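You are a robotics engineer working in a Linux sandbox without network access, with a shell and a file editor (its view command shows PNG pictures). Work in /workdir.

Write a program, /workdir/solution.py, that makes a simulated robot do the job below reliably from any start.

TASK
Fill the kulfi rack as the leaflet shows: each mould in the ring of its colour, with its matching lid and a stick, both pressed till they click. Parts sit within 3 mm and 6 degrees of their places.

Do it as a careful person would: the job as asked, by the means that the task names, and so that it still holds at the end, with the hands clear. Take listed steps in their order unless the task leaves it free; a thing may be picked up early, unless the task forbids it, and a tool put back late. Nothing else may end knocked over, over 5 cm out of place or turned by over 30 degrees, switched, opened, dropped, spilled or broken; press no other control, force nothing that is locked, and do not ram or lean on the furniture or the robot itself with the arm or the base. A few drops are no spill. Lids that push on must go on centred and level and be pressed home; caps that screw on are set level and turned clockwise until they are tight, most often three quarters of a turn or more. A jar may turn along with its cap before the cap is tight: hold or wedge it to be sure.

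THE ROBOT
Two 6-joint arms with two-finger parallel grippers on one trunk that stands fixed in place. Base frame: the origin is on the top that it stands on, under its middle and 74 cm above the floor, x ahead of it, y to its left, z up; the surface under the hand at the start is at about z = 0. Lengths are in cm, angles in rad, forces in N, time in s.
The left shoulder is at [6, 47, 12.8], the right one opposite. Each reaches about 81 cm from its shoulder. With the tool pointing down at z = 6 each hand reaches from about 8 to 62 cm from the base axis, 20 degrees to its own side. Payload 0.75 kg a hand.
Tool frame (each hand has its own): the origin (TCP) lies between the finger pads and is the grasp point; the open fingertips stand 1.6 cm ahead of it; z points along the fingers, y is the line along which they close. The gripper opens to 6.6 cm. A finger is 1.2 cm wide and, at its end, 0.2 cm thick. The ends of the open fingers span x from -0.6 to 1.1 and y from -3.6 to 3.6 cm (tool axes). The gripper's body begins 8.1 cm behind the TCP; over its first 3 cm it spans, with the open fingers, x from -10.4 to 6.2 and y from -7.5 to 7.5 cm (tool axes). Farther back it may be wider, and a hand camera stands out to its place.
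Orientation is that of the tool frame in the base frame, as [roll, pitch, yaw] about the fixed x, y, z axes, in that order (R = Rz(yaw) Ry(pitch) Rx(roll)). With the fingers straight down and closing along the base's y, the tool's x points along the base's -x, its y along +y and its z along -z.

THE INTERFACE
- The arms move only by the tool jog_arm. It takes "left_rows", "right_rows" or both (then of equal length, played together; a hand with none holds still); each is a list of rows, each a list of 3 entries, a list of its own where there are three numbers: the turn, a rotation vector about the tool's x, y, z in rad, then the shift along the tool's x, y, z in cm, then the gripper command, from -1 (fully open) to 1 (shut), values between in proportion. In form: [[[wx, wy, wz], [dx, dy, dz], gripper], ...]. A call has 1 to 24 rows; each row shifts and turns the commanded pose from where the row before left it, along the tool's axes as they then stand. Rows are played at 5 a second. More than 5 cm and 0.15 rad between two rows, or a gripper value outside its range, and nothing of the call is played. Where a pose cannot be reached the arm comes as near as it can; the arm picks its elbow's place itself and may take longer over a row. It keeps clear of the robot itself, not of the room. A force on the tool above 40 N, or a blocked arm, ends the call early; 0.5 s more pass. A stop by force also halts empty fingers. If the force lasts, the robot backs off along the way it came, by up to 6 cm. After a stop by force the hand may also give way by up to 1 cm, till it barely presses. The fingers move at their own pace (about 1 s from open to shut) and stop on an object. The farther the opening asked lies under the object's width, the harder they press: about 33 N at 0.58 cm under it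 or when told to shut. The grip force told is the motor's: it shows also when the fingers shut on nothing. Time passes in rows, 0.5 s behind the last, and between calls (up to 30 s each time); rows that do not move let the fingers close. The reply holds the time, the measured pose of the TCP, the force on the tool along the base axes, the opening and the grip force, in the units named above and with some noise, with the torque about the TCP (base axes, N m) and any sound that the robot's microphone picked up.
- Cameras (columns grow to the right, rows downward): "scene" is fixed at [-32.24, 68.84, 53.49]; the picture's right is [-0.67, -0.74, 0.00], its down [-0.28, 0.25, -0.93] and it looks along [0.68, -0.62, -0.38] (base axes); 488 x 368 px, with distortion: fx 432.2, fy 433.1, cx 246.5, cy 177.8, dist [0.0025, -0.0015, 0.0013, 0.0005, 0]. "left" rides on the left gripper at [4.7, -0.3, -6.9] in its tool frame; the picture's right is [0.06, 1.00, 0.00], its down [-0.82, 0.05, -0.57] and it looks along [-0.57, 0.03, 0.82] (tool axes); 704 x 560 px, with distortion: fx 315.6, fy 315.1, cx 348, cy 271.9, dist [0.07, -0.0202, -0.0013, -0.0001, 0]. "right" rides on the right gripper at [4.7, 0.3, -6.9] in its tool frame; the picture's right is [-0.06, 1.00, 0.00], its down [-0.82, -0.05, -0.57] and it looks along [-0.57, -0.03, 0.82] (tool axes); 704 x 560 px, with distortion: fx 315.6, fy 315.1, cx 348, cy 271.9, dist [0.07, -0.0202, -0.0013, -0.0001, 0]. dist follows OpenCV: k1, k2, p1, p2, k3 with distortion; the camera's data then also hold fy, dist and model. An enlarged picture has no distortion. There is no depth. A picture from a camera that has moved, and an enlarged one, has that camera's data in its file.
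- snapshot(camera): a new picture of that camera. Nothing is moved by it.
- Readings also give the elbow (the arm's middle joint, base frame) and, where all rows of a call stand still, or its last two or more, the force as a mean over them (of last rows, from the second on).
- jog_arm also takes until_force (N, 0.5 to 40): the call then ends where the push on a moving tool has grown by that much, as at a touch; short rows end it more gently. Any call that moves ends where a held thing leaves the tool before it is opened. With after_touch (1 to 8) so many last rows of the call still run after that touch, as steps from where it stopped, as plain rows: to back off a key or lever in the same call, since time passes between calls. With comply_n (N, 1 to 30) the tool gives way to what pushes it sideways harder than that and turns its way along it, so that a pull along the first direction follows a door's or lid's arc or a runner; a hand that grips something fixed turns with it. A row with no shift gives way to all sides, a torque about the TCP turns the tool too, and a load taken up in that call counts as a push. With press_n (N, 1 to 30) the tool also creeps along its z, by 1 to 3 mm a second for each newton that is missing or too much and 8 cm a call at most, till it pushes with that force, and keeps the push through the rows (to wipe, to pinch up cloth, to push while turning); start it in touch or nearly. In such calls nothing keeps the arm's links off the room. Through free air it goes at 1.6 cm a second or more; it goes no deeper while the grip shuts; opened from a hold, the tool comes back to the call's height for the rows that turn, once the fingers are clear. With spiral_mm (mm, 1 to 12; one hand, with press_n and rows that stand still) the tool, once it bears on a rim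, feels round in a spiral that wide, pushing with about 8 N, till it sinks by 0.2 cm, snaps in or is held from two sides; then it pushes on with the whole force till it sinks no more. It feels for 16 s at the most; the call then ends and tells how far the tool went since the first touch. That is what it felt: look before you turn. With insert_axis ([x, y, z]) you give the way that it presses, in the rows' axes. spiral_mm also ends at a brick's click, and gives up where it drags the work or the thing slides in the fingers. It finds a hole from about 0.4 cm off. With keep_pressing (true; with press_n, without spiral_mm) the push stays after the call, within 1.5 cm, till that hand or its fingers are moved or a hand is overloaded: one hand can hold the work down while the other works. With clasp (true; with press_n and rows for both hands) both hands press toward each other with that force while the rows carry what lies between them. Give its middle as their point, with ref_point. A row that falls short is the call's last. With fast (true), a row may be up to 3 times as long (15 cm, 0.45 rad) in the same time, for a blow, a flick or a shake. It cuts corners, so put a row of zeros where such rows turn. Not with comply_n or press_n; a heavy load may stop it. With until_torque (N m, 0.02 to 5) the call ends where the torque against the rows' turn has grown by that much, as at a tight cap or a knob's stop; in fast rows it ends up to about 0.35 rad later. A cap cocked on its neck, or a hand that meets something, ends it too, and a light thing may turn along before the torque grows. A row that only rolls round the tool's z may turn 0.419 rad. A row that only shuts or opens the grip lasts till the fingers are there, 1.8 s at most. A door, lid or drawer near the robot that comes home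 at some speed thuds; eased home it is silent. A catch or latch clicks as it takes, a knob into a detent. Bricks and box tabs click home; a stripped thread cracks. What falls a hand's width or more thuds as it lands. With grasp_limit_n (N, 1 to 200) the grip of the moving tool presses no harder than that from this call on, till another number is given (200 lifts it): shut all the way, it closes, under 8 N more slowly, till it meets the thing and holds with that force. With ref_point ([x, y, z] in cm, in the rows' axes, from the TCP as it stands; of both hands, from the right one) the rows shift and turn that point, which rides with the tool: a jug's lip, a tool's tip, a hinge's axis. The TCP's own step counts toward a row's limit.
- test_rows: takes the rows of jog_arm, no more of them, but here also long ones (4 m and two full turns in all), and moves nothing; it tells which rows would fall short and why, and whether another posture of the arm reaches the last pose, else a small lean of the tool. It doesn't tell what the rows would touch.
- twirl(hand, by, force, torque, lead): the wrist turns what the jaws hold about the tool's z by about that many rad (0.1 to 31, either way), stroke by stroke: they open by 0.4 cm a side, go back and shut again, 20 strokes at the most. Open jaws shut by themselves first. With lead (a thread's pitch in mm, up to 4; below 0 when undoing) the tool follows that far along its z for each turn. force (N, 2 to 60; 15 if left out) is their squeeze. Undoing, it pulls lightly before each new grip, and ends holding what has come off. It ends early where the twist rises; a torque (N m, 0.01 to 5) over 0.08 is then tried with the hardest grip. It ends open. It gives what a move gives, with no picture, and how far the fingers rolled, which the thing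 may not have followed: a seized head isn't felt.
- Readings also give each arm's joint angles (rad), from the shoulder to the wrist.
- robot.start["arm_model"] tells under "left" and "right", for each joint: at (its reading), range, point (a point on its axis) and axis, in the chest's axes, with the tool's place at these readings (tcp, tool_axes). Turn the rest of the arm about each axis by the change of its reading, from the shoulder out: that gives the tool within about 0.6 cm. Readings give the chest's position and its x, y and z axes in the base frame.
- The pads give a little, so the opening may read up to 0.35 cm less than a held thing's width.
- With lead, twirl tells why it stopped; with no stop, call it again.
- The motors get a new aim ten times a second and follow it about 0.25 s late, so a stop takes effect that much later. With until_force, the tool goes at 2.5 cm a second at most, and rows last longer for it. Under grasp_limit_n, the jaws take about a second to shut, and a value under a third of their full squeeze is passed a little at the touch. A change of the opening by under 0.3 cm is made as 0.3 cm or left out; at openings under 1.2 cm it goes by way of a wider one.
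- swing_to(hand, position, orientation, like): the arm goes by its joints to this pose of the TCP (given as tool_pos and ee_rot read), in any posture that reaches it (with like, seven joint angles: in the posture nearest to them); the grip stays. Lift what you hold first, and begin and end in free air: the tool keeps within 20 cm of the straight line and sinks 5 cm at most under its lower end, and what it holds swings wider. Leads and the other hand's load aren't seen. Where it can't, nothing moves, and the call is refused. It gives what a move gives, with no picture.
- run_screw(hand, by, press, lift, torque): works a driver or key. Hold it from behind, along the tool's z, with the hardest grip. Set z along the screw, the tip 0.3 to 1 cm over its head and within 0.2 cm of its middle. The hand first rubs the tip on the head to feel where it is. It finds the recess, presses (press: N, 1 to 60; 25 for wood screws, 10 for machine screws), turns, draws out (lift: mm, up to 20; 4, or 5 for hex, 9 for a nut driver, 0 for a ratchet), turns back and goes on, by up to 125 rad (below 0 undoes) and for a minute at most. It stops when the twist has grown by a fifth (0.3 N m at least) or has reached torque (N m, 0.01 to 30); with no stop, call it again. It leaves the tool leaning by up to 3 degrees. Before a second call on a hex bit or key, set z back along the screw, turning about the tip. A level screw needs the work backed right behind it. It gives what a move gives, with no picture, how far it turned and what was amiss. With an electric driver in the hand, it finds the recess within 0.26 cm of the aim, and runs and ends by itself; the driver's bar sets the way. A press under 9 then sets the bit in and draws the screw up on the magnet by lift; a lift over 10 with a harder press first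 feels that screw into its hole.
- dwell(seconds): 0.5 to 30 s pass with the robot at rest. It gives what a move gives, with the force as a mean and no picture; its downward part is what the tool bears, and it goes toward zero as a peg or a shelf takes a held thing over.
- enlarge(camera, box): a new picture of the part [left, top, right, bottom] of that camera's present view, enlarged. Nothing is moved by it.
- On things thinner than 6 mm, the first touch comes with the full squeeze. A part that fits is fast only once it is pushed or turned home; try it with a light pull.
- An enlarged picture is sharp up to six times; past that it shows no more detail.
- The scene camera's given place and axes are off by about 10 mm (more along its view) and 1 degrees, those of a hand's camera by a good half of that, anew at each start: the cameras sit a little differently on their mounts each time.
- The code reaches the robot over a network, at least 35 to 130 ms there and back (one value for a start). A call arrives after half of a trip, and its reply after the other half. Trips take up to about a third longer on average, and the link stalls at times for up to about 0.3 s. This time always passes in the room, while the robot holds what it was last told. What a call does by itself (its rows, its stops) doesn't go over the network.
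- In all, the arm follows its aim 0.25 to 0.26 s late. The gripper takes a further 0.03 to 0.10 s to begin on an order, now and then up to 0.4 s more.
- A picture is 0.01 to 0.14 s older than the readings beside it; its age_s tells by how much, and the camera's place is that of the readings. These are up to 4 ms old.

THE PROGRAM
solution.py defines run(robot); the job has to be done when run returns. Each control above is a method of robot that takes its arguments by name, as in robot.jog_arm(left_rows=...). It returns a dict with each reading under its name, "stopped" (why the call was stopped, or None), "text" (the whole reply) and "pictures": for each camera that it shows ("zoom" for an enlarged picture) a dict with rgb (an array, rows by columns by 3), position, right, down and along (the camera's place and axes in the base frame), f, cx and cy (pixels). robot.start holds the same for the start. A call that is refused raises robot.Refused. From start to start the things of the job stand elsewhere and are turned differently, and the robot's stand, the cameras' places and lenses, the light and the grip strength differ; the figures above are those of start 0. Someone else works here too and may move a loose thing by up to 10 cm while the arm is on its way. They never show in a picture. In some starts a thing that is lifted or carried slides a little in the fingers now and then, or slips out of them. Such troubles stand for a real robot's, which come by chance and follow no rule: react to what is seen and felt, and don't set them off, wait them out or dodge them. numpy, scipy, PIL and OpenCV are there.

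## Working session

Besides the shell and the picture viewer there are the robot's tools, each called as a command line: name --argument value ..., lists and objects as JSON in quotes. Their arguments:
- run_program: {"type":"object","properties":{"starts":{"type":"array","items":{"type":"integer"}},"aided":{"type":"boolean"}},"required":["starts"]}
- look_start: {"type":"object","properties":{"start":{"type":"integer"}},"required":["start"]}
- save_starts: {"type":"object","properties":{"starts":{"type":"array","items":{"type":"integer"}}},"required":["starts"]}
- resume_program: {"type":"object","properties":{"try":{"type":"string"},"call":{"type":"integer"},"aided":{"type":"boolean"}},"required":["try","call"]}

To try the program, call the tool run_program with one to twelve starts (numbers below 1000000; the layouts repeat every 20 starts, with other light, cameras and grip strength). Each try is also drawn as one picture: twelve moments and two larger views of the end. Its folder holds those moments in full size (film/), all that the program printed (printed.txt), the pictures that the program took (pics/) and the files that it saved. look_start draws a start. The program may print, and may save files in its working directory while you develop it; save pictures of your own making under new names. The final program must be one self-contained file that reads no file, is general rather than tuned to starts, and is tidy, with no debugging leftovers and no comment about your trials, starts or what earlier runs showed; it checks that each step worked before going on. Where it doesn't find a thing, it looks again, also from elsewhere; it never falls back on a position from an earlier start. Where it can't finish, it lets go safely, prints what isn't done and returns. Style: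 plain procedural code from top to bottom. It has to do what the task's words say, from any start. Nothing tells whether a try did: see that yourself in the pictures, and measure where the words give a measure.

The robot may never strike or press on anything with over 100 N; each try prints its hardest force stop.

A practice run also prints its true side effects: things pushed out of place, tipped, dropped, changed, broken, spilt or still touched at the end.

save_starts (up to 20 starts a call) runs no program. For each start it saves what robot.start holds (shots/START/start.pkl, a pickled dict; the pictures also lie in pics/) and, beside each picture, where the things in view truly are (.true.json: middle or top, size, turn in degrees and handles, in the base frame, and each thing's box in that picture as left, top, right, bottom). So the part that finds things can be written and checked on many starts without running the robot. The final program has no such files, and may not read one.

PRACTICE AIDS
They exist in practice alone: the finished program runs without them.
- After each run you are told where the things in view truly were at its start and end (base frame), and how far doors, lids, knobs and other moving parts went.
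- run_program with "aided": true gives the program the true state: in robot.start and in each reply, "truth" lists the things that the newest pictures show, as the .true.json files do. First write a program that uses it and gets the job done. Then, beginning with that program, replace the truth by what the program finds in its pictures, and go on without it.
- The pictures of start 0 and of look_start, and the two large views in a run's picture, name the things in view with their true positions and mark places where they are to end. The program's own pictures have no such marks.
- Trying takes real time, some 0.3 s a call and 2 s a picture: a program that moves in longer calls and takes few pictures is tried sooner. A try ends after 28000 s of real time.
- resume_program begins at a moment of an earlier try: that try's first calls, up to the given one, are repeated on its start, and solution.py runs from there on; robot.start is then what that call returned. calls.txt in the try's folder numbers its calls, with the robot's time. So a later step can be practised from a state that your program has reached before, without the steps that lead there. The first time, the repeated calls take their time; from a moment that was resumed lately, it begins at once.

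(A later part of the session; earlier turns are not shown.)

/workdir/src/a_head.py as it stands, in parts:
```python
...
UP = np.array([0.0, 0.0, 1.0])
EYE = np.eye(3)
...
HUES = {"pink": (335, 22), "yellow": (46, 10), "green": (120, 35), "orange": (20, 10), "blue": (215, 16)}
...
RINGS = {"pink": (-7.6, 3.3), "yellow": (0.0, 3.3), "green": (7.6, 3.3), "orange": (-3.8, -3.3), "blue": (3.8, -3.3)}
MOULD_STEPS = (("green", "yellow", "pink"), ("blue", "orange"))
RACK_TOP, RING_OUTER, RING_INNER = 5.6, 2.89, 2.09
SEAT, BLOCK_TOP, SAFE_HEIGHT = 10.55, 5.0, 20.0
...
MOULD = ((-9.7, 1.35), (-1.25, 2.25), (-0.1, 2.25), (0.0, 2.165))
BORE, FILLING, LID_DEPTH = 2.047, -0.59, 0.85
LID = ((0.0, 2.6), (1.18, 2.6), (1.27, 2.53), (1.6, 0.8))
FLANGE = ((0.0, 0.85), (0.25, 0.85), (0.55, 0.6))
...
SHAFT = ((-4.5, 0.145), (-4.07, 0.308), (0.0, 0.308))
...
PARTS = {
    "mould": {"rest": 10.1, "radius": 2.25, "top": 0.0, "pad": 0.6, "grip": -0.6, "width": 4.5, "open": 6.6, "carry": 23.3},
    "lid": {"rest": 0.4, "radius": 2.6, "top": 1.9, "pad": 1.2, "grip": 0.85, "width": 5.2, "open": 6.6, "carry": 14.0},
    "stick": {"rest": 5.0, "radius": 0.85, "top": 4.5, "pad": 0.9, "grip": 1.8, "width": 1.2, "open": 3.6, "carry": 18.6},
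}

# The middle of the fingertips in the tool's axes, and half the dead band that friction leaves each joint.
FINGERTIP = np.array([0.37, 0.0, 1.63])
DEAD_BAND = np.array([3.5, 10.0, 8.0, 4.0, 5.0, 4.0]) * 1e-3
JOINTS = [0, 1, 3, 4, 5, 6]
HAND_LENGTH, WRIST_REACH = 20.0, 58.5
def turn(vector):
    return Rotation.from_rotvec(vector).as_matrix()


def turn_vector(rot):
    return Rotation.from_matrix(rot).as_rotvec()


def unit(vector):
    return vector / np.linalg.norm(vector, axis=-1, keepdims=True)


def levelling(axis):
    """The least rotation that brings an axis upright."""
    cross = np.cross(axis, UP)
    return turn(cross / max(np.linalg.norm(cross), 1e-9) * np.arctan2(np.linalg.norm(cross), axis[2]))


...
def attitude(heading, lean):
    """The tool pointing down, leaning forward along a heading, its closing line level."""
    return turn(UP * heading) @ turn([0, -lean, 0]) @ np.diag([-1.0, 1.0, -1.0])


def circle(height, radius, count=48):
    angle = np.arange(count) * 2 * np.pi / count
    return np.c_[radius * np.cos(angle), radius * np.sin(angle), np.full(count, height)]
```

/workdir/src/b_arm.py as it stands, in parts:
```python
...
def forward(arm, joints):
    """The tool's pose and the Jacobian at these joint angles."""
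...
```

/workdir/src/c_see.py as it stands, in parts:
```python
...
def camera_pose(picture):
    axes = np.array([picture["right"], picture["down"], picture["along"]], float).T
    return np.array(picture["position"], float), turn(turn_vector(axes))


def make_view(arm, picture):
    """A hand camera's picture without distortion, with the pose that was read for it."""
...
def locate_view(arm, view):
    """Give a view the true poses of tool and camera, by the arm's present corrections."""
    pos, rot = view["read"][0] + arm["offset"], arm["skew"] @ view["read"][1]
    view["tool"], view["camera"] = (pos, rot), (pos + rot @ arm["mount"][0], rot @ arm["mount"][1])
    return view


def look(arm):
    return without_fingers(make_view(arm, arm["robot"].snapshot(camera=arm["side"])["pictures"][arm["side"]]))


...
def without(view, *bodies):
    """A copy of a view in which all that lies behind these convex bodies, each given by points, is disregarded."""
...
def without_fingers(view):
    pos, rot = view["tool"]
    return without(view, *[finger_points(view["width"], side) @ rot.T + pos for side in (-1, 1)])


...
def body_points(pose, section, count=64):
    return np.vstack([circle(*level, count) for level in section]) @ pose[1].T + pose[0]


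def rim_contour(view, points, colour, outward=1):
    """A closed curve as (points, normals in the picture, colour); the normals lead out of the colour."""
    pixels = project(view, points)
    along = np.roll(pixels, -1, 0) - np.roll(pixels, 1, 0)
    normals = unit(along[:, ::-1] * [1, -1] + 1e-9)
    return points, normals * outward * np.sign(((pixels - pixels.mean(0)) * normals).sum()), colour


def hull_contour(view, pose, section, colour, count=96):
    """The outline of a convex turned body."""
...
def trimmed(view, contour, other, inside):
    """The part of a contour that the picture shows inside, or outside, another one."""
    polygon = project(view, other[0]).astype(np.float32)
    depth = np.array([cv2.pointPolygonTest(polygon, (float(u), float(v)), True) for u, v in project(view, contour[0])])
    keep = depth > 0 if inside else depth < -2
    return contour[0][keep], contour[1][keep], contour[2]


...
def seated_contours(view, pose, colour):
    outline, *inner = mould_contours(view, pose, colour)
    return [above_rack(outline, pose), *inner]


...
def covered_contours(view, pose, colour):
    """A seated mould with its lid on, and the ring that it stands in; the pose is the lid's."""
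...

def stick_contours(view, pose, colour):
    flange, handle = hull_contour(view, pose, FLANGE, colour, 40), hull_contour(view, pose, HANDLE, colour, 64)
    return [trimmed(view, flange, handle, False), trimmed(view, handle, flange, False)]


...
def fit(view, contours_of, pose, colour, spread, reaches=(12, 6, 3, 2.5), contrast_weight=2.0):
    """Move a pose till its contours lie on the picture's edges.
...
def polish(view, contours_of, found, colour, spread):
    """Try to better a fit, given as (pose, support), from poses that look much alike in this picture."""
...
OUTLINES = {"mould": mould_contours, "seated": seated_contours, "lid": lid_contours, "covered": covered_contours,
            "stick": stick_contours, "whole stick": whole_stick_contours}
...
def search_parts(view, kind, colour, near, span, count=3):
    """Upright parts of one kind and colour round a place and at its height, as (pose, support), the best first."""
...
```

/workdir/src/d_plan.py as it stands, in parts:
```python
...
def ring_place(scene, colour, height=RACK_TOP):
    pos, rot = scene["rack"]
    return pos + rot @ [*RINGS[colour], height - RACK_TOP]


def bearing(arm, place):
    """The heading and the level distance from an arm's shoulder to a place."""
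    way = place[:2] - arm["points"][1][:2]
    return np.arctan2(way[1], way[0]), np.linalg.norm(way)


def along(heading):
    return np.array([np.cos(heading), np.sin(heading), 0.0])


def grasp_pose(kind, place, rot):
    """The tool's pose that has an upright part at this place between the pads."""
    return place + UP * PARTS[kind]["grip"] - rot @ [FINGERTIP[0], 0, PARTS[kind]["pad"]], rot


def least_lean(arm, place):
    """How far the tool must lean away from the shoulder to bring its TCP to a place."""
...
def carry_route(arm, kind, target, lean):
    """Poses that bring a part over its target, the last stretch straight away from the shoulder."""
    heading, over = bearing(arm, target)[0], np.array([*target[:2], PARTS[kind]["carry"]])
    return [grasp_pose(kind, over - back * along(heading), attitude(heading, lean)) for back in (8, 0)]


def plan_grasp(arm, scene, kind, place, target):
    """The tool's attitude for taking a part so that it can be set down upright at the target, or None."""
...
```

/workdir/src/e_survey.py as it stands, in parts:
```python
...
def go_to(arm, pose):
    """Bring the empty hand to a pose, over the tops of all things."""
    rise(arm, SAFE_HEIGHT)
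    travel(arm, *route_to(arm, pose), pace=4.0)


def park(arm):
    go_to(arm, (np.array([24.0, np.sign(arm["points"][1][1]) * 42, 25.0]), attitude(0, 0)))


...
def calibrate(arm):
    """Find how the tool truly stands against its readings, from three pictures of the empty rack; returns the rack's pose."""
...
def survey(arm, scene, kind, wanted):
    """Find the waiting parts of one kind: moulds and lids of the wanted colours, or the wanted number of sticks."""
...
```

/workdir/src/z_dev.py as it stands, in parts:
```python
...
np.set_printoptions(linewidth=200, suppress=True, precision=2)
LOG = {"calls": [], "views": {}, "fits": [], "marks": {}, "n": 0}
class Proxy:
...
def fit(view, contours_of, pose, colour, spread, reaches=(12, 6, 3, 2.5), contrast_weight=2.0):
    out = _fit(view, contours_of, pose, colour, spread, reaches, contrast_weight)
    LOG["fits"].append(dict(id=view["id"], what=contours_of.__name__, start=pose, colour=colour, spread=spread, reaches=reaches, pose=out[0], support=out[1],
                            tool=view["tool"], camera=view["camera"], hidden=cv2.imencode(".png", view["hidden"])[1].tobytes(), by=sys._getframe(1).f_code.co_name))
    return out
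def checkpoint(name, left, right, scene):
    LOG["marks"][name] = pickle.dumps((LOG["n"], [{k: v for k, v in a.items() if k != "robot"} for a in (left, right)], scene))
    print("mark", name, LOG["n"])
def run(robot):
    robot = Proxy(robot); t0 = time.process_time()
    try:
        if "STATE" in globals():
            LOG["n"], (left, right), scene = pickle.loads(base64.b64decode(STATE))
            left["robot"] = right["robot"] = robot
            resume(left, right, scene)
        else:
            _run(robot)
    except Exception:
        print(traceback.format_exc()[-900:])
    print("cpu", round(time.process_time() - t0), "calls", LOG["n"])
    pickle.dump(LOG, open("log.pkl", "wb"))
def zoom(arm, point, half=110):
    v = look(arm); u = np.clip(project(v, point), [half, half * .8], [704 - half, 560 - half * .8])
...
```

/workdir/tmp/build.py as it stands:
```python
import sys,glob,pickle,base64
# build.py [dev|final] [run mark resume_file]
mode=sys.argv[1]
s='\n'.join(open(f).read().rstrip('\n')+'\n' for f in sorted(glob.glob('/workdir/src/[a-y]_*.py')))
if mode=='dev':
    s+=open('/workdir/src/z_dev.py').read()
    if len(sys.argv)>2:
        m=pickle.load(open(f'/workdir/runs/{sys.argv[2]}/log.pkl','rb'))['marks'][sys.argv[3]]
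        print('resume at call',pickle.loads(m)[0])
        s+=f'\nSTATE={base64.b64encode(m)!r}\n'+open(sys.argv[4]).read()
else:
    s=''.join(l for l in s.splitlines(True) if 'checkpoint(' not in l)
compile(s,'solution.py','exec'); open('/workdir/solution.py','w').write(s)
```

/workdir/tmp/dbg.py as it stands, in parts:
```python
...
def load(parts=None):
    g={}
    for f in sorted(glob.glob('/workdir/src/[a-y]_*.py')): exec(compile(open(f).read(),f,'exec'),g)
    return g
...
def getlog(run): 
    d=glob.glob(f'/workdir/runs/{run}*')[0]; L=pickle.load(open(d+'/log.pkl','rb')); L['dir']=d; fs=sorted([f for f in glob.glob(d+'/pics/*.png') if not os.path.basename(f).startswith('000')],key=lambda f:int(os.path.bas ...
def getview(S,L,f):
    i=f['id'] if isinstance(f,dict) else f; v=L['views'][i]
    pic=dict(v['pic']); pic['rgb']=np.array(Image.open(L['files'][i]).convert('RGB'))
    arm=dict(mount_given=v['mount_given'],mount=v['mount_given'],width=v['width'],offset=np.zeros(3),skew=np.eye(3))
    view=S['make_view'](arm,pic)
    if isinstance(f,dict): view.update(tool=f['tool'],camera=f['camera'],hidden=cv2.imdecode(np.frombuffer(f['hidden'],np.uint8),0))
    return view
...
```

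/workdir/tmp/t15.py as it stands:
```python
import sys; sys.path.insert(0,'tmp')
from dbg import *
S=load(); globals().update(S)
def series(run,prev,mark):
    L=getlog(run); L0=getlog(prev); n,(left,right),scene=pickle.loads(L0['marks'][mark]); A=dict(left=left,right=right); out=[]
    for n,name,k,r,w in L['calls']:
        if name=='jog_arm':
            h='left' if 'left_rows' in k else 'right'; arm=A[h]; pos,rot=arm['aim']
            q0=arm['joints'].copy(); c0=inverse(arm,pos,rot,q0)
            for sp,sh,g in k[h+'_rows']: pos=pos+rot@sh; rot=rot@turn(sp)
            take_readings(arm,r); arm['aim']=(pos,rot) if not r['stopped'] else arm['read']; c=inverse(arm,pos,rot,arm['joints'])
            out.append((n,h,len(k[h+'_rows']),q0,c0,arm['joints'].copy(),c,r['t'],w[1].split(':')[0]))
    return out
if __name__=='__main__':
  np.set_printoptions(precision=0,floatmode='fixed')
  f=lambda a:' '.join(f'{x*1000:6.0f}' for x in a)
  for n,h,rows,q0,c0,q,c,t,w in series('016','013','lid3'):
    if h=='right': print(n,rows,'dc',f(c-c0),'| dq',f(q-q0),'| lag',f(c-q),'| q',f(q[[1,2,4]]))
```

View /workdir/tmp/a.png

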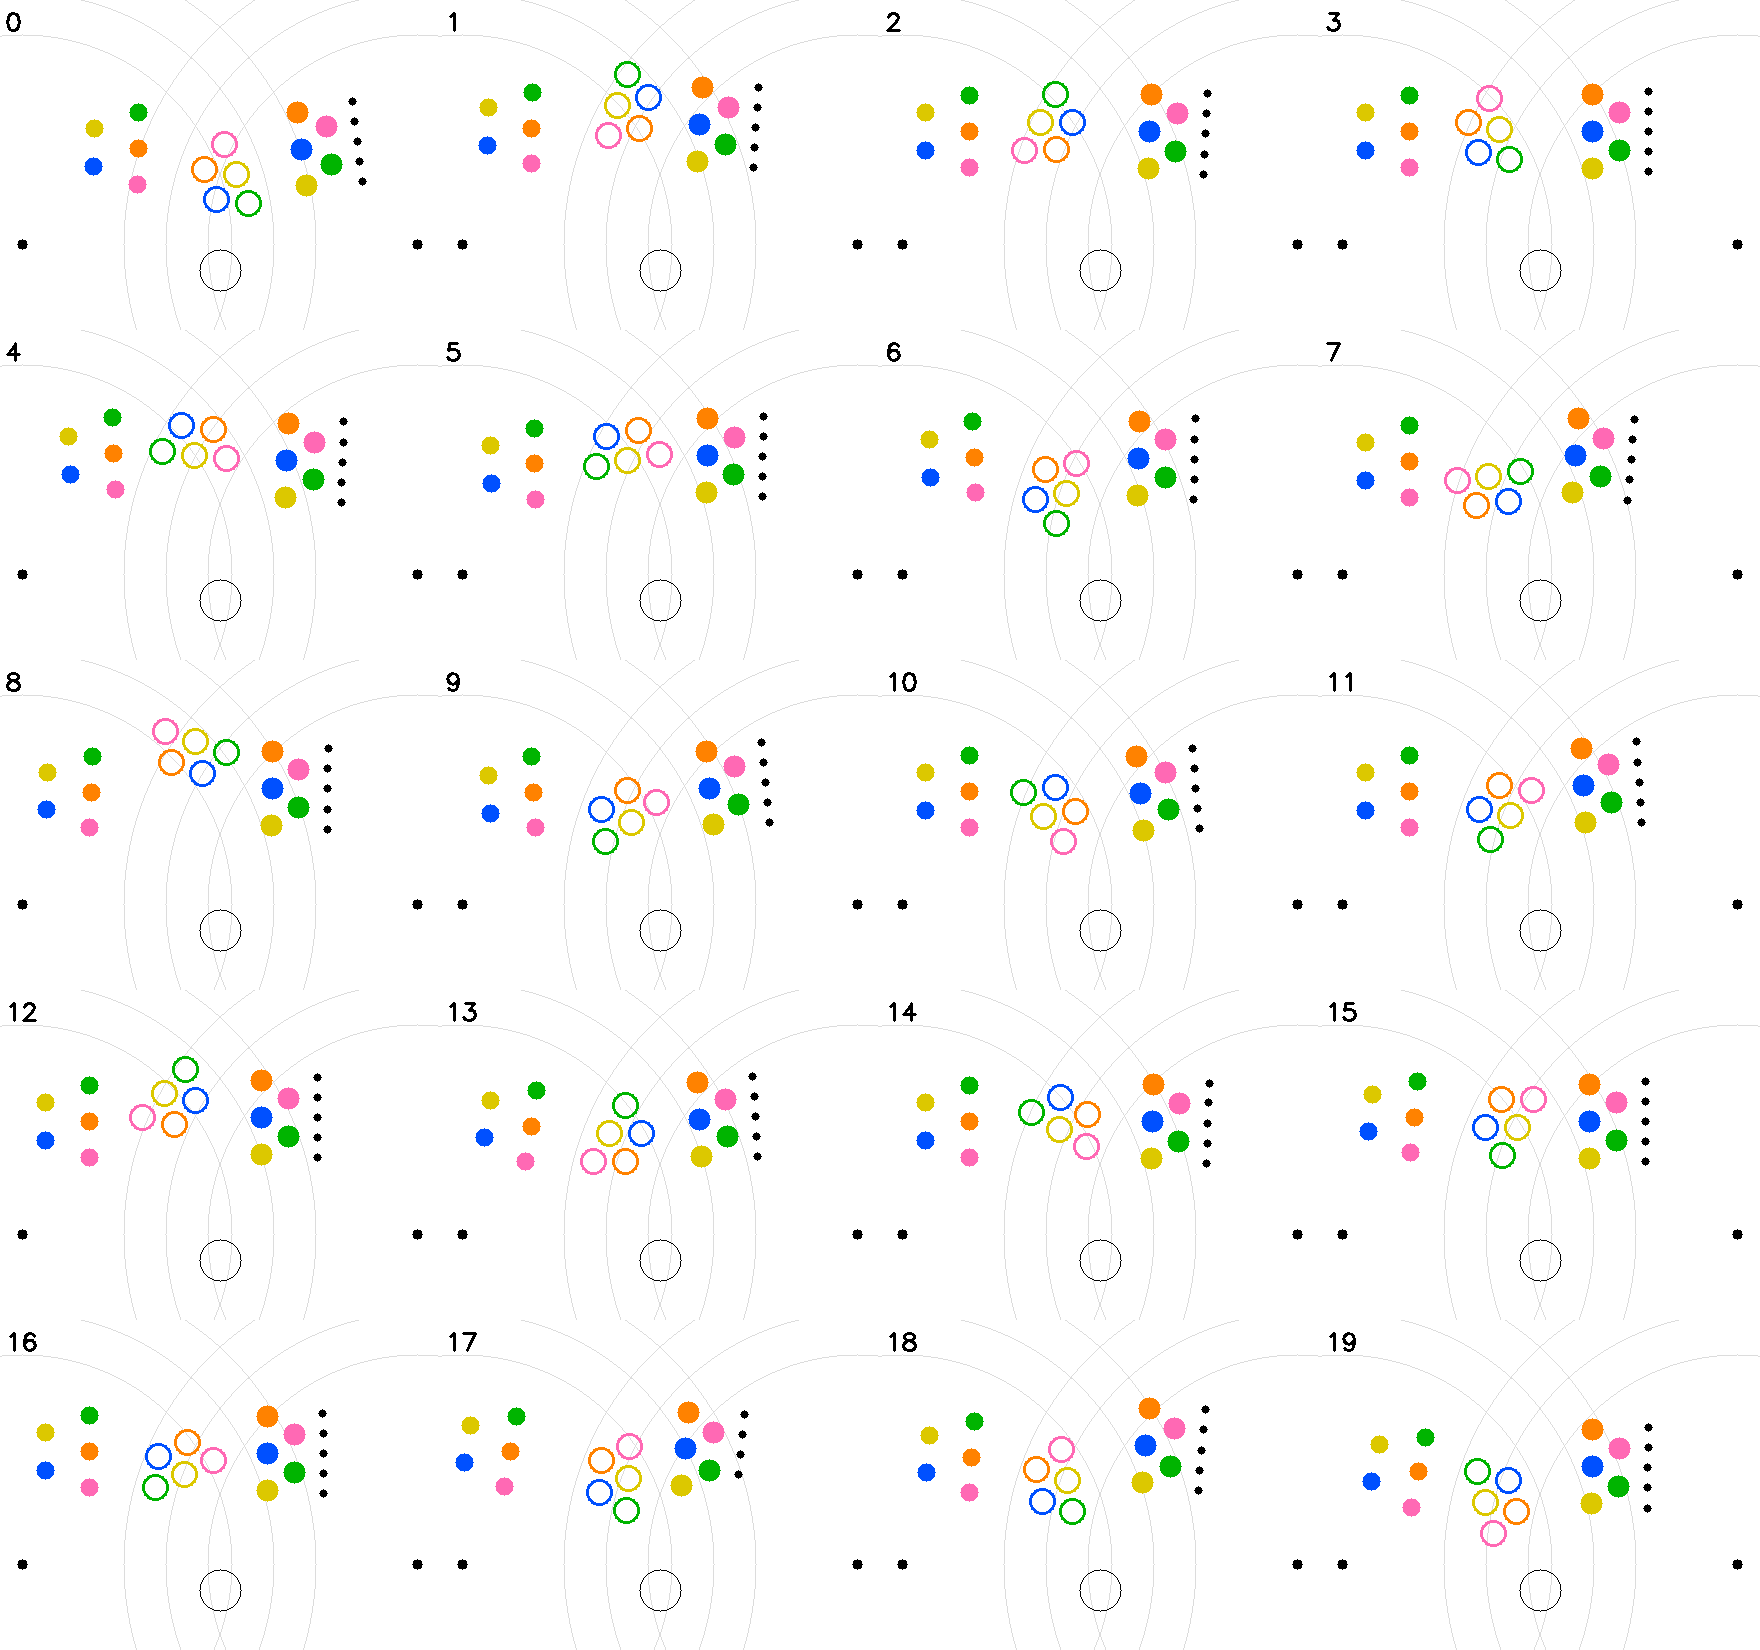

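```bash
cd /workdir && cat runs/013_start1/printed.txt | cut -c1-200; cat runs/012_start1/printed.txt | cut -c1-200 | head -50; python3 - <<'E'
import sys; sys.path.insert(0,'tmp')
from t15 import *
f=lambda a:' '.join(f'{x*1000:6.0f}' for x in a)
for run,prev,mark in (('013','011','lid2'),('016','013','lid3')):
    L=getlog(run); R={n:r for n,_,_,r,_ in L['calls']}
    n,(left,right),scene=pickle.loads(getlog(prev)['marks'][mark])
    for n,h,rows,q0,c0,q,c,t,w in series(run,prev,mark):
        if h=='left' and w=='press':
            J=forward(left,q)[2]; W=np.r_[R[n]['left_force'],np.array(R[n]['left_torque'])*100]
            print(n,'lag',f(c-q),'| tau',(J.T@W/100).round(2),W)
E
```

```text
lean 0.17453292519943295
seen [46.56  7.5   9.71]
seen [46.54  7.59  9.72]
touch 344 [46.64  7.54 12.93] lag [0.14 0.29 0.21] F [ 7. -7.  6.] 2.81 {}
push 4 345 [46.6  7.6 12.9] lag [ 0.05  0.32 -0.48] F [ 8. -8.  9.] 2.81 {}
  truth [('mould', [46.6, 7.8, 5.8], 0), ('lid', [46.6, 7.8, 10.6], 1)]
push 8 347 [46.52  7.61 12.89] lag [ 0.03  0.36 -1.22] F [ 0. -1.  9.] 2.81 {}
  truth [('mould', [46.5, 7.8, 5.8], 1), ('lid', [46.5, 7.8, 10.6], 1)]
push 12 349 [46.56  7.6  12.86] lag [-0.05  0.41 -1.91] F [-5.  6. 12.] 2.81 {}
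  truth [('mould', [46.6, 7.8, 5.7], 0), ('lid', [46.6, 7.8, 10.6], 1)]
push 16 351 [46.56  7.54 12.75] lag [-0.14  0.54 -2.54] F [-2.  3. 17.] 2.81 {'heard': 'snap'}
  truth [('mould', [46.6, 7.8, 5.7], 0), ('lid', [46.6, 7.7, 10.5], 1)]
  truth [('mould', [46.6, 7.8, 5.8], 0), ('lid', [46.6, 7.8, 10.5], 0)]
mark lid3 355
cpu 0 calls 355
  truth [{'name': 'green kulfi mould', 'centre': [46.6, 7.8, 5.8], 'tilt': 0, 'foot_top_z': [0.9, 10.6]}, {'name': 'green mould lid', 'centre': [46.6, 7.8, 10.6], 'tilt': 0, 'foot_top_z': [9.8, 11.4]}
pull 346 [46.64  7.53 12.55] lag [ 0.15 -0.01  0.37] F [-6.  6. -4.] 5.11 {}
  truth [{'name': 'green kulfi mould', 'centre': [46.6, 7.8, 5.8], 'tilt': 0, 'foot_top_z': [0.9, 10.6]}, {'name': 'green mould lid', 'centre': [46.6, 7.8, 11.4], 'tilt': 0, 'foot_top_z': [10.6, 12.3]
back 348 [46.61  7.56 11.8 ] lag [0.08 0.06 0.07] F [ 5. -5.  2.] 5.11 {}
press 10 349 [46.74  7.43 11.74] lag [-0.05  0.19  0.13] F [ 4. -3. 13.] 5.11 {}
['t: 328.6']
  truth [{'name': 'green kulfi mould', 'centre': [46.6, 7.7, 5.8], 'tilt': 1, 'foot_top_z': [0.9, 10.6]}, {'name': 'green mould lid', 'centre': [46.7, 7.6, 10.6], 'tilt': 0, 'foot_top_z': [9.8, 11.5]}
press 20 351 [47.15  7.1  11.32] lag [-0.41  0.33  0.42] F [-6.  7. 20.] 5.0 {'heard': 'snap'}
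['t: 331.2', 'heard: snap']
  truth [{'name': 'green kulfi mould', 'centre': [46.6, 7.7, 5.8], 'tilt': 4, 'foot_top_z': [0.8, 10.8]}, {'name': 'green mould lid', 'centre': [46.9, 7.5, 10.6], 'tilt': 4, 'foot_top_z': [9.6, 11.6]}
press 30 353 [48.04  6.41  7.45] lag [-0.89  0.69  3.87] F [-10.   9.  27.] 4.09 {}
['t: 333.9']
  truth [{'name': 'green kulfi mould', 'centre': [46.7, 7.8, 5.8], 'tilt': 4, 'foot_top_z': [0.8, 10.8]}, {'name': 'green mould lid', 'centre': [46.9, 7.6, 10.6], 'tilt': 4, 'foot_top_z': [9.6, 11.6]}
pull 355 [48.05  6.41  7.45] lag [-0.01  0.    0.7 ] F [-18.  16.  19.] 4.09 {}
  truth [{'name': 'green kulfi mould', 'centre': [46.7, 7.8, 5.8], 'tilt': 4, 'foot_top_z': [0.8, 10.8]}, {'name': 'green mould lid', 'centre': [46.9, 7.6, 10.6], 'tilt': 4, 'foot_top_z': [9.6, 11.6]}
cpu 0 calls 356
345 lag     -5     11     -5     -0     15     -8 | tau [ 0.17 -4.85 -5.21  0.02 -2.43 -0.03] [ 8.3 -8.4  9.  15.  18.  -3. ]
347 lag     -5     22     -3     -0     13     -8 | tau [ 0.09 -4.87 -3.01  0.04 -0.36  0.  ] [ 0.4 -0.6  8.8  5.  10.   0. ]
349 lag     -5     33     -0      1     15    -10 | tau [-0.75 -6.45 -2.19 -0.24  1.23 -0.02] [-4.7  6.5 11.6  3.  12.  -3. ]
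351 lag     -6     37     14      2      7    -11 | tau [-0.19 -9.38 -4.83 -0.01  0.16 -0.02] [-2.2  2.7 16.7 -3.  13.  -4. ]
353 lag     -4     -3     -4     -4      5     -9 | tau [ 0.08 -2.17 -3.34  0.14 -2.03  0.02] [ 7.3 -7.3  4.1  1.  20.   0. ]
422 lag     -3     -1     -3     -3      7      0 | tau [ 0.05 -3.31 -4.5   0.05 -2.49  0.02] [ 9.  -8.9  6.4 14.  22.   1. ]
424 lag     -4      9      3      0     10     -1 | tau [ 0.05 -4.4  -4.27  0.09 -1.81 -0.  ] [ 5.7 -5.6  8.  -2.  15.  -3. ]
426 lag     -4     17     10      1     10     -1 | tau [ 0.02 -4.96 -3.99 -0.12 -1.29 -0.  ] [ 3.5 -3.5  8.9 11.  -3.   2. ]
428 lag     -4     27     15      2     12     -1 | tau [ 0.68 -6.83 -4.49  0.12 -0.97 -0.  ] [  0.1  -1.8  11.7  -9.  -21.    1. ]
430 lag     -3     34     23      0      9     -0 | tau [ 0.3  -8.26 -4.39  0.13 -0.19  0.04] [ -2.8   1.9  14.1 -22.  -15.    3. ]
432 lag     -3    -11     -7     -3      3     -2 | tau [ 0.14  0.34 -0.46  0.12 -0.49  0.02] [ 2.4 -2.7 -0.2  9.  20.   1. ]
```

```bash
cd /workdir && cp -r src tmp/src_v1 && python3 - <<'E'
import re
def sub(path,a,b,cnt=1):
    s=open(path).read(); assert s.count(a)>=1,(path,a); open(path,'w').write(s.replace(a,b,cnt))
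sub('src/a_head.py','''# The middle of the fingertips in the tool's axes, and half the dead band that friction leaves each joint.
FINGERTIP = np.array([0.37, 0.0, 1.63])
DEAD_BAND = np.array([3.5, 10.0, 8.0, 4.0, 5.0, 4.0]) * 1e-3
''','''# The middle of the fingertips in the tool's axes, and each joint's stiffness in N cm per rad.
FINGERTIP = np.array([0.37, 0.0, 1.63])
STIFFNESS = np.array([60, 240, 250, 12, 70, 10]) * 100.0
''')
sub('src/a_head.py','"open": 3.6, "carry": 18.6','"open": 3.6, "carry": 17.6')
E
cat > src/b_arm.py <<'E'

# ---------------------------------------------------------------- arms

def make_arm(robot, side):
    """All that is known of one arm: its chain, its last aim and the corrections found by looking."""
    start = robot.start
    model, chest = start["arm_model"][side], np.array(start["chest position"])
    arm = {"robot": robot, "side": side, "zero": np.array(model["at"])[JOINTS],
           "points": np.array(model["point"])[JOINTS] + chest, "axes": unit(np.array(model["axis"])[JOINTS]),
           "range": np.array(model["range"])[JOINTS],
           "home": (np.array(model["tcp"]) + chest, turn(turn_vector(np.array(model["tool_axes"]).T))),
           "skew": EYE, "offset": np.zeros(3), "play": np.zeros(6), "opening": 6.6, "clicks": 0, "parked": False}
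    take_readings(arm, start)
    arm["aim"] = arm["read"]
    pos, rot = arm["read"]
    lens_pos, lens_rot = camera_pose(start["pictures"][side])
    arm["mount_given"] = arm["mount"] = (rot.T @ (lens_pos - pos), rot.T @ lens_rot)
    return arm


def take_readings(arm, reply):
    side = arm["side"]
    arm["read"] = (np.array(reply[side + "_tool_pos"]), Rotation.from_euler("xyz", reply[side + "_ee_rot"]).as_matrix())
    arm["joints"] = inverse(arm, *arm["read"], np.array(reply[side + "_joint angles"])[JOINTS])
    arm["width"] = reply[side + "_gripper_width"]
    arm["force"] = np.array(reply[side + "_force"])
    arm["clicks"] += "snap" in str(reply.get("heard"))


def fix_aim(arm):
    """Command the pose at which the arm stands, so that its aim is known exactly from here on."""
    robot, side = arm["robot"], arm["side"]
    try:
        take_readings(arm, robot.swing_to(hand=side, position=robot.start[side + "_tool_pos"],
                                          orientation=robot.start[side + "_ee_rot"], like=robot.start[side + "_joint angles"]))
    except robot.Refused:
        print(f"The {side} arm's aim is taken from its readings.")


def forward(arm, joints):
    """The tool's pose and the Jacobian at these joint angles."""
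    rot, shift, axes, points = EYE, np.zeros(3), [], []
    for axis, point, step in zip(arm["axes"], arm["points"], turn(arm["axes"] * (joints - arm["zero"])[:, None])):
        axes.append(rot @ axis)
        points.append(rot @ point + shift)
        shift, rot = shift + rot @ (point - step @ point), rot @ step
    pos = rot @ arm["home"][0] + shift
    return pos, rot @ arm["home"][1], np.vstack([np.cross(axes, pos - np.array(points)).T, np.transpose(axes)])


def inverse(arm, pos, rot, joints):
    """The joint angles for a pose, found from nearby ones."""
    weight = np.array([1, 1, 1, 20, 20, 20.0])
    for _ in range(25):
        at, facing, jacobian = forward(arm, joints)
        error = np.r_[pos - at, turn_vector(rot @ facing.T)] * weight
        if np.abs(error).max() < 0.002:
            break
        jacobian = jacobian * weight[:, None]
        step = np.linalg.solve(jacobian.T @ jacobian + 0.2 * np.eye(6), jacobian.T @ error)
        joints = joints + step / max(1.0, np.abs(step).max() / 0.4)
    return joints


def bearing(arm, place):
    """The heading and the level distance from an arm's shoulder to a place."""
    way = place[:2] - arm["points"][1][:2]
    return np.arctan2(way[1], way[0]), np.linalg.norm(way)


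def dead_band(arm):
    """Half the play that friction leaves each joint; the shoulder's grows with the reach."""
    return np.array([3.0, 0.28 * bearing(arm, arm["read"][0])[1] - 2, 8.0, 3.0, 4.5, 3.0]) * 1e-3


def tool_pose(arm):
    """Where the tool truly is, as far as the pictures have shown."""
    return arm["read"][0] + arm["offset"], arm["skew"] @ arm["read"][1]


def joint_lag(arm):
    return inverse(arm, *arm["aim"], arm["joints"]) - arm["joints"]


def play_rows(arm, aims, pace=3.0, **options):
    """Lead the commanded pose in straight lines through the given poses; tells whether the arm was stopped."""
    side, rows, (pos, rot) = arm["side"], [], arm["aim"]
    command = float(np.clip(1 - arm["opening"] / 3.3, -1, 1))
    for next_pos, next_rot in aims:
        spin, shift = turn_vector(rot.T @ next_rot), next_pos - pos
        count = int(max(1, np.ceil(np.linalg.norm(shift) / pace), np.ceil(np.linalg.norm(spin) / 0.12)))
        for _ in range(count):
            rows.append([(spin / count).tolist(), (rot.T @ shift / count).tolist(), command])
            rot = rot @ turn(spin / count)
        pos = next_pos
    lag = joint_lag(arm)
    for first in range(0, len(rows), 24):
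        reply = arm["robot"].jog_arm(**{side + "_rows": rows[first:first + 24]}, **options)
        take_readings(arm, reply)
        if reply["stopped"]:
            break
    arm["aim"], arm["parked"] = arm["read"] if reply["stopped"] else (pos, rot), False
    arm["play"] = np.clip(arm["play"] + joint_lag(arm) - lag, -dead_band(arm), dead_band(arm))
    return bool(reply["stopped"])


def travel(arm, *poses, pace=3.0):
    """Go through true poses in free air, allowing for the arm's sag but not for the last millimetres."""
    return play_rows(arm, [(pos - arm["offset"] + UP * bearing(arm, pos)[1] ** 2 / 2500, arm["skew"].T @ rot) for pos, rot in poses], pace)


def step_to(arm, pos, rot, pace=1.0):
    """A short move to a true pose, with each joint led across its dead band.

    The shoulder sticks and jumps, so it is not turned back for a trifle: the other joints keep the tool over its place.
    """
    band = dead_band(arm)
    change = inverse(arm, pos - arm["offset"], arm["skew"].T @ rot, arm["joints"]) - arm["joints"]
    if change[1] * arm["play"][1] < 0 and abs(change[1]) < 0.5 * band[1]:
        jacobian = forward(arm, arm["joints"])[2] * np.array([1, 1, 0.3, 8, 8, 8])[:, None]
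        change = np.insert(np.linalg.lstsq(np.delete(jacobian, 1, 1), jacobian @ change, rcond=None)[0], 1, 0)
    lead = (band * np.sign(change) - arm["play"]) * np.clip(np.abs(change) / 0.002 - 0.3, 0, 1)
    return play_rows(arm, [forward(arm, arm["joints"] + joint_lag(arm) + change + lead)[:2]], pace)


def settle(arm, pos, rot, within=0.08, tries=5):
    """Step to a true pose till the readings agree with it; the height may be off by more, the farther the arm reaches."""
    for _ in range(tries):
        stopped = step_to(arm, pos, rot)
        at, facing = tool_pose(arm)
        level = abs(at[2] - pos[2]) < within + bearing(arm, pos)[1] ** 2 / 14000
        if stopped or (level and np.linalg.norm((at - pos)[:2]) < within and np.linalg.norm(turn_vector(facing.T @ rot)) < 0.02):
            break


def set_fingers(arm, opening):
    arm["opening"] = opening
    play_rows(arm, [arm["aim"]] * 2)


def press_home(arm):
    """Push straight down, harder step by step, till a click is heard; then ease off. Tells whether it clicked.

    Each joint is commanded as far beyond its place as its share of the push will bend it, so the tool does not skid.
    """
    (anchor, rot), lag, aside, clicks = arm["read"], joint_lag(arm), np.zeros(3), arm["clicks"]
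    for push in (4, 4, *range(8, 57, 4)):
        joints = inverse(arm, np.array([*anchor[:2], arm["read"][0][2]]), rot, arm["joints"])
        aside += 0.8 * (anchor - arm["read"][0]) * [1, 1, 0]
        pos, facing, _ = forward(arm, joints + lag - forward(arm, joints)[2][2] * push / STIFFNESS)
        stopped = play_rows(arm, [(pos + aside, facing)])
        if stopped or arm["clicks"] > clicks or arm["force"][2] > 34 or anchor[2] - arm["read"][0][2] > 2.0:
            break
    play_rows(arm, [forward(arm, joints + lag)[:2]])
    return arm["clicks"] > clicks
E
python3 - <<'E'
def sub(path,a,b,cnt=1):
    s=open(path).read(); assert s.count(a)>=1,(path,a); open(path,'w').write(s.replace(a,b,cnt))
sub('src/d_plan.py','''def bearing(arm, place):
    """The heading and the level distance from an arm's shoulder to a place."""
    way = place[:2] - arm["points"][1][:2]
    return np.arctan2(way[1], way[0]), np.linalg.norm(way)


''','')
sub('src/c_see.py','''    return without_fingers(make_view(arm, arm["robot"].snapshot(camera=arm["side"])["pictures"][arm["side"]]))
''','''    reply = arm["robot"].snapshot(camera=arm["side"])
    take_readings(arm, reply)
    return without_fingers(make_view(arm, reply["pictures"][arm["side"]]))
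''')
sub('src/c_see.py','''def stick_contours(view''','''def filled_contours(view, pose, filled):
    """The rack's rings and what stands in them, as far as nearer moulds leave them in sight."""
    rims = {colour: pose[0] + pose[1] @ [*spot, SEAT - RACK_TOP] for colour, spot in RINGS.items()}
    contours, nearer = [], []
    for colour in sorted(rims, key=lambda colour: np.linalg.norm(rims[colour] - view["camera"][0])):
        rim, level = (rims[colour], pose[1]), filled[colour]
        if (rim[0] - view["camera"][0]) @ view["camera"][1][:, 2] < 2.5:
            continue
        own = [rim_contour(view, circle(RACK_TOP - SEAT, radius) @ rim[1].T + rim[0], colour, outward)
               for radius, outward in ((RING_OUTER, 1), (RING_INNER, -1))]
        lid = (rim[0] - rim[1][:, 2] * LID_DEPTH, rim[1])
        hulls = [hull_contour(view, *body, colour) for body in ((rim, MOULD), (lid, LID))[:level]]
        if level:
            own = covered_contours(view, lid, colour) if level > 1 else seated_contours(view, rim, colour) + [trimmed(view, own[0], hulls[0], False)]
        for hull in nearer:
            own = [trimmed(view, contour, hull, False) for contour in own]
        contours, nearer = contours + own, nearer + hulls
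    return contours


def stick_contours(view''')
sub('src/e_survey.py','''    go_to(arm, (np.array([24.0, np.sign(arm["points"][1][1]) * 42, 25.0]), attitude(0, 0)))
''','''    if not arm["parked"]:
        go_to(arm, (np.array([24.0, np.sign(arm["points"][1][1]) * 42, 25.0]), attitude(0, 0)))
        arm["parked"] = True
''')
E
cat > src/f_steps.py <<'E'

# ---------------------------------------------------------------- taking and placing

def raised(pose, height):
    return pose[0] + UP * height, pose[1]


def held_pose(tool, hold):
    """A held part's pose, from the tool's pose and the part's pose in the tool's axes."""
    return tool[0] + tool[1] @ hold[0], tool[1] @ hold[1]


def hold_of(tool, part):
    return tool[1].T @ (part[0] - tool[0]), tool[1].T @ part[1]


def spot_part(view, kind, colour, place, span, heights=(0, -0.6, 0.6)):
    """The pose of a standing part near where it was last seen, or None."""
    found = [item for height in heights for item in search_parts(view, kind, colour, place + UP * height, span)]
    if not found:
        return None
    pose, support = polish(view, OUTLINES[kind], max(found, key=lambda item: item[1]), colour, [0.5, 0.5, 0.5, 0.04, 0.04, 1e-4])
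    return pose if support > 0.5 else None


def spot_held(view, kind, colour, hold):
    """The held part's pose in the tool's axes, sought round the last one, or None."""
    (pos, rot), spread = held_pose(view["tool"], hold), [0.5, 0.5, 0.5, 0.1, 0.1, 0.1]
    pose, support = fit(view, OUTLINES[kind], (pos, rot), colour, spread, (5, 3, 2.5))
    for shift, tilt in [(0, 0), (-0.4, 0), (0.4, 0), (0, 0.15), (0, -0.15), (-0.9, 0)]:
        if support < 0.65:
            guess = (pos + UP * shift, turn(view["tool"][1][:, 1] * tilt) @ rot)
            trial = fit(view, OUTLINES[kind], guess, colour, spread, (24, 12, 6, 3, 2.5))
            if trial[1] > support + 0.05:
                pose, support = trial
    return hold_of(view["tool"], pose) if support > 0.35 else None


def spot_rack(view, scene, close):
    """Correct the rack's pose by this picture, slightly if it is a close one; tells whether the rack was seen."""
    spread, reaches = ([0.2, 0.2, 0.3, 0.01, 0.01, 0.01], (12, 6, 3, 2.5)) if close else ([0.7, 0.7, 0.7, 0.04, 0.04, 0.04], (30, 20, 12, 6, 3, 2.5))
    pose, support = fit(view, filled_contours, scene["rack"], scene["filled"], spread, reaches, 1.0)
    if support > 0.25:
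        scene["rack"] = pose
    return support > 0.25


def spot_seat(view, scene, kind, colour):
    """The pose in which a part of this kind is at home, by the rack and by what already stands in its ring."""
    seat = (ring_place(scene, colour, SEAT - LID_DEPTH * (kind == "stick")), scene["rack"][1])
    if kind == "mould":
        return seat
    pose, support = fit(view, seated_contours if kind == "lid" else covered_contours, seat, colour, [0.15, 0.15, 0.15, 0.01, 0.01, 1e-4], (10, 6, 3, 2.5))
    pos, rot = pose if support > 0.3 else seat
    return pos + rot[:, 2] * (-LID_DEPTH if kind == "lid" else LID[-1][0]), rot


def take(arm, scene, kind, key, target):
    """Grip a waiting part and lift it; returns its pose in the tool's axes and the tool's lean, or None."""
    part, colour, place = PARTS[kind], "any" if kind == "stick" else key, scene[kind][key]
    plan = plan_grasp(arm, scene, kind, place, target)
    if plan is None:
        raise RuntimeError(f"there is no room to take the {colour} {kind}")
    rot, lean = plan
    arm["opening"] = part["open"]
    go_to(arm, grasp_pose(kind, np.array([*place[:2], max(part["carry"], 19)]), rot))
    step_to(arm, *grasp_pose(kind, place + 4 * UP - 4 * rot[:, 2] * [1, 1, 0], rot), pace=2.5)
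    for height, span in ((1.5, 2.0), (0.0, 1.0), (0.0, 1.0)):
        seen = spot_part(look(arm), kind, colour, place, span)
        if seen is None:
            return None
        place = seen[0]
        settle(arm, *raised(grasp_pose(kind, place, rot), height), within=0.15 if height else 0.1)
    hold = hold_of(tool_pose(arm), seen)
    set_fingers(arm, 0.0)
    if abs(arm["width"] - part["width"]) < 0.45:
        lift = part["carry"] - place[2]
        step_to(arm, *raised(tool_pose(arm), min(lift, 5.5)), pace=1.5)
        travel(arm, raised(grasp_pose(kind, place, rot), lift))
        hold = spot_held(look(arm), HELD[kind][0], colour, hold)
        if hold:
            return hold, lean
    set_fingers(arm, part["open"])
    return None


def over_seat(arm, hold, seat, height):
    """The tool's pose that has the held part on the axis of its seat, at a height over it."""
    rot = tool_pose(arm)[1]
    rot = levelling(seat[1][:, 2]).T @ levelling((rot @ hold[1])[:, 2]) @ rot
    return seat[0] + seat[1][:, 2] * height - rot @ hold[0], rot


def withdraw(arm, height):
    pos, rot = tool_pose(arm)
    step_to(arm, pos + UP * height - height * rot[:, 2] * [1, 1, 0], rot, pace=1.5)


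# For each kind of held part: its outline, the bodies that hide what is behind it, the places (back, up) over its seat
# that it is brought to after each look, and the heights by which it is then lowered.
HELD = {
    "mould": ("mould", (MOULD,), ((0, 12.5), (0, 6.8), (0, 3.0), (0, 1.0)), (0.4, 0.0, -0.2)),
    "lid": ("lid", (LID,), ((3, 4.0), (0, 2.8), (0, 1.8)), (1.3, 0.9, 0.5, 0.1, -0.2)),
    "stick": ("whole stick", (SHAFT, FLANGE), ((3, 6.0), (0, 5.6), (0, 5.3)), (4.8, 4.3, 3.7, 2.8, 1.8, 0.9, 0.4)),
}


def put_in(arm, scene, kind, key, colour):
    """Take a waiting part and set it in its place in the rack; tells whether it got there."""
    target = ring_place(scene, colour)
    taken = take(arm, scene, kind, key, target)
    if taken is None:
        return False
    (hold, lean), (outline, bodies, stations, heights) = taken, HELD[kind]
    way = along(bearing(arm, target)[0])
    travel(arm, carry_route(arm, kind, target, lean)[0])
    for index, (back, height) in enumerate(stations):
        view = look(arm)
        hold = spot_held(view, "seated" if kind == "mould" and index > 2 else outline, "any" if kind == "stick" else colour, hold) or hold
        view = without(view, *[body_points(held_pose(view["tool"], hold), body) for body in bodies])
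        spot_rack(view, scene, index > 0)
        seat = spot_seat(view, scene, kind, colour)
        pos, rot = over_seat(arm, hold, seat, height)
        settle(arm, pos - way * back, rot, 0.1 if index > 0 else 0.4)
        note("station", kind, colour, index, held_pose(tool_pose(arm), hold)[0] - seat[0] - UP * height + way * back)
    for height in heights:
        step_to(arm, *over_seat(arm, hold, seat, height))
        note("lower", kind, colour, height, held_pose(tool_pose(arm), hold)[0] - seat[0] - UP * height)
    peek(arm, colour)
    set_fingers(arm, min(6.6, PARTS[kind]["width"] + (1.8 if kind == "stick" else 1.0)))
    withdraw(arm, 4.5)
    scene[kind][key] = seat[0]
    scene["filled"][colour] += 1
    peek(arm, colour)
    return True


def press_lid(arm, scene, colour):
    """Press a lid home with the fingertips on both sides of its collar; tells whether it clicked."""
    target = ring_place(scene, colour, SEAT)
    heading = bearing(arm, target)[0]
    rot, arm["opening"] = attitude(heading, least_lean(arm, target + 8 * UP)), 2.8
    go_to(arm, (target + 8 * UP - 3 * along(heading), rot))
    for index, height in enumerate((2.5, 0.6)):
        view = look(arm)
        spot_rack(view, scene, index > 0)
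        collar = spot_seat(view, scene, "stick", colour)[0]
        settle(arm, collar + UP * (height - 0.25) - rot @ FINGERTIP, rot, 0.12)
    clicked = press_home(arm)
    withdraw(arm, 3.0)
    peek(arm, colour)
    return clicked


def press_stick(arm, scene, colour):
    """Grip a stick that stands in a lid and press it home; tells whether it clicked."""
    target = ring_place(scene, colour, SEAT + 1)
    heading = bearing(arm, target)[0]
    rot, arm["opening"] = attitude(heading, least_lean(arm, target + 8 * UP)), 3.4
    go_to(arm, grasp_pose("stick", target + 7 * UP - 2 * along(heading), rot))
    view = look(arm)
    spot_rack(view, scene, False)
    place = spot_seat(view, scene, "stick", colour)[0] + 0.15 * UP
    for height in (3.8, 1.2, 0.0):
        settle(arm, *raised(grasp_pose("stick", place, rot), height), 0.12)
        seen = spot_part(look(arm), "stick", "any", place, 1.0) if height else None
        place = place if seen is None else seen[0]
    set_fingers(arm, 0.0)
    clicked = press_home(arm)
    set_fingers(arm, 3.0)
    withdraw(arm, 4.5)
    peek(arm, colour)
    return clicked


def farthest_first(arm, scene, colours):
    return sorted(colours, key=lambda colour: -bearing(arm, ring_place(scene, colour))[1])


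def do_moulds(left, right, scene):
    for group in MOULD_STEPS:
        for colour in farthest_first(left, scene, group):
            note("RESULT mould", colour, put_in(left, scene, "mould", colour, colour))
    park(left)
    checkpoint("moulds", left, right, scene)


def do_lids(left, right, scene):
    for colour in farthest_first(right, scene, RINGS):
        note("RESULT lid", colour, put_in(right, scene, "lid", colour, colour))
    park(right)
    checkpoint("lids", left, right, scene)


def do_lid_presses(left, right, scene):
    for colour in farthest_first(left, scene, RINGS):
        note("RESULT lid click", colour, press_lid(left, scene, colour))
    park(left)
    checkpoint("pressed", left, right, scene)


def do_sticks(left, right, scene):
    keys = sorted(scene["stick"], key=lambda key: scene["stick"][key][0])
    for key, colour in zip(keys, farthest_first(right, scene, RINGS)):
        note("RESULT stick", colour, put_in(right, scene, "stick", key, colour))
    park(right)
    checkpoint("sticks", left, right, scene)


def do_stick_presses(left, right, scene):
    for colour in farthest_first(left, scene, RINGS):
        note("RESULT stick click", colour, press_stick(left, scene, colour))
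    park(left)
    checkpoint("end", left, right, scene)


def run(robot):
    left, right = make_arm(robot, "left"), make_arm(robot, "right")
    scene = {"mould": {}, "lid": {}, "stick": {}, "filled": dict.fromkeys(RINGS, 0)}
    fix_aim(left)
    fix_aim(right)
    park(left)
    scene["rack"] = calibrate(right)
    survey(right, scene, "lid", HUES)
    survey(right, scene, "stick", range(5))
    scene["block"] = list(scene["stick"].values())
    park(right)
    scene["rack"] = calibrate(left)
    survey(left, scene, "mould", HUES)
    checkpoint("surveyed", left, right, scene)
    for step in (do_moulds, do_lids, do_lid_presses, do_sticks, do_stick_presses):
        step(left, right, scene)
E
python3 - <<'E'
s=open('/workdir/src/z_dev.py').read()
s=s.replace('"marks": {}, "n": 0}','"marks": {}, "n": 0, "notes": []}')
s=s.replace('''    print("mark", name, LOG["n"])
''','''    pickle.dump(LOG, open("log.pkl", "wb"))
''')
s=s.replace('colour=colour, spread','colour=dict(colour) if isinstance(colour, dict) else colour, spread')
s+='''def note(*a):
    LOG["notes"].append((LOG["n"], *a))
    if a[0].startswith("RESULT") and not a[-1]: print(LOG["n"], *a)
def peek(arm, colour):
    look(arm)
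'''
open('/workdir/src/z_dev.py','w').write(s)
s=open('/workdir/tmp/build.py').read()
s=s.replace("if 'checkpoint(' not in l)","if not l.strip().startswith(('checkpoint(','note(','peek(')))")
open('/workdir/tmp/build.py','w').write(s)
E
python3 tmp/build.py dev && python3 - <<'E'
import sys; sys.path.insert(0,'/workdir/tmp')
from dbg import *
L=getlog('016')
for n,name,k,r,w in L['calls']:
    if name=='snapshot': print(list(r)); print(json.dumps(r.get('truth'))[:900]); break
E
```

```text
['stopped', 'text', 'taken', 'truth']
[{"name": "kulfi rack", "centre": [38.3, 6.9, 2.8], "size": [22.6, 13.6, 5.6], "yaw": -17.0, "tilt": 0, "foot_top_z": [0.0, 5.6]}, {"name": "pink kulfi mould", "centre": [32.0, 12.2, 5.8], "size": [4.5, 4.5, 9.7], "yaw": -102.0, "tilt": 0, "foot_top_z": [0.9, 10.6]}, {"name": "yellow kulfi mould", "centre": [39.3, 10.0, 5.8], "size": [4.5, 4.5, 9.7], "yaw": -127.0, "tilt": 0, "foot_top_z": [0.9, 10.6]}, {"name": "green kulfi mould", "centre": [46.6, 7.8, 5.8], "size": [4.5, 4.5, 9.7], "yaw": -109.0, "tilt": 0, "foot_top_z": [0.9, 10.6]}, {"name": "orange kulfi mould", "centre": [33.7, 4.9, 5.8], "size": [4.5, 4.5, 9.7], "yaw": -116.0, "tilt": 0, "foot_top_z": [0.9, 10.6]}, {"name": "blue kulfi mould", "centre": [41.1, 2.7, 5.8], "size": [4.5, 4.5, 9.7], "yaw": -127.0, "tilt": 0, "foot_top_z": [0.9, 10.6]}, {"name": "pink mould lid", "centre": [38.8, -16.2, 1.2], "size": [5.2, 5.2, 1.6], 
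```

```bash
cd /workdir && python3 - <<'E'
def sub(path,a,b,cnt=1):
    s=open(path).read(); assert s.count(a)>=1,(path,a); open(path,'w').write(s.replace(a,b,cnt))
sub('src/c_see.py','''    reply = arm["robot"].snapshot(camera=arm["side"])
    take_readings(arm, reply)
    return without_fingers(make_view(arm, reply["pictures"][arm["side"]]))
''','''    return without_fingers(make_view(arm, arm["robot"].snapshot(camera=arm["side"])["pictures"][arm["side"]]))
''')
E
python3 tmp/build.py dev && python3 - <<'E'
import sys; sys.path.insert(0,'/workdir/tmp')
from shape import *
S=load(); globals().update(S); L=getlog('016'); L0=getlog('013')
n,(left,right),scene=pickle.loads(L0['marks']['lid3'])
scene['filled']={c:1 for c in RINGS}; scene['filled']['green']=2
items=[]
for i in [i for i in L['views'] if i>376][:12:2]:
    v=getview(S,L,i); arm=left if L['views'][i]['side']=='left' else right
    v=without_fingers(locate_view(arm,v)); t=time.time()
    sc=dict(scene); ok=spot_rack(v,sc,False); print(i,ok,sc['rack'][0],time.time()-t, spot_seat(v,sc,'stick','green')[0])
E
```

```text
380 False [38.19  6.79  5.6 ] 0.11666083335876465 [46.82  7.45 11.08]
392 False [38.19  6.79  5.6 ] 0.1044626235961914 [46.74  7.44 11.11]
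399 True [38.42  6.59  5.49] 0.07119536399841309 [46.7   7.28 11.15]
404 True [38.4   6.67  5.5 ] 0.0788881778717041 [46.67  7.43 11.17]
409 True [38.09  6.47  5.58] 0.13408780097961426 [46.35  7.52 11.21]
414 True [38.11  6.52  5.58] 0.1013479232788086 [46.31  7.64 11.29]
```

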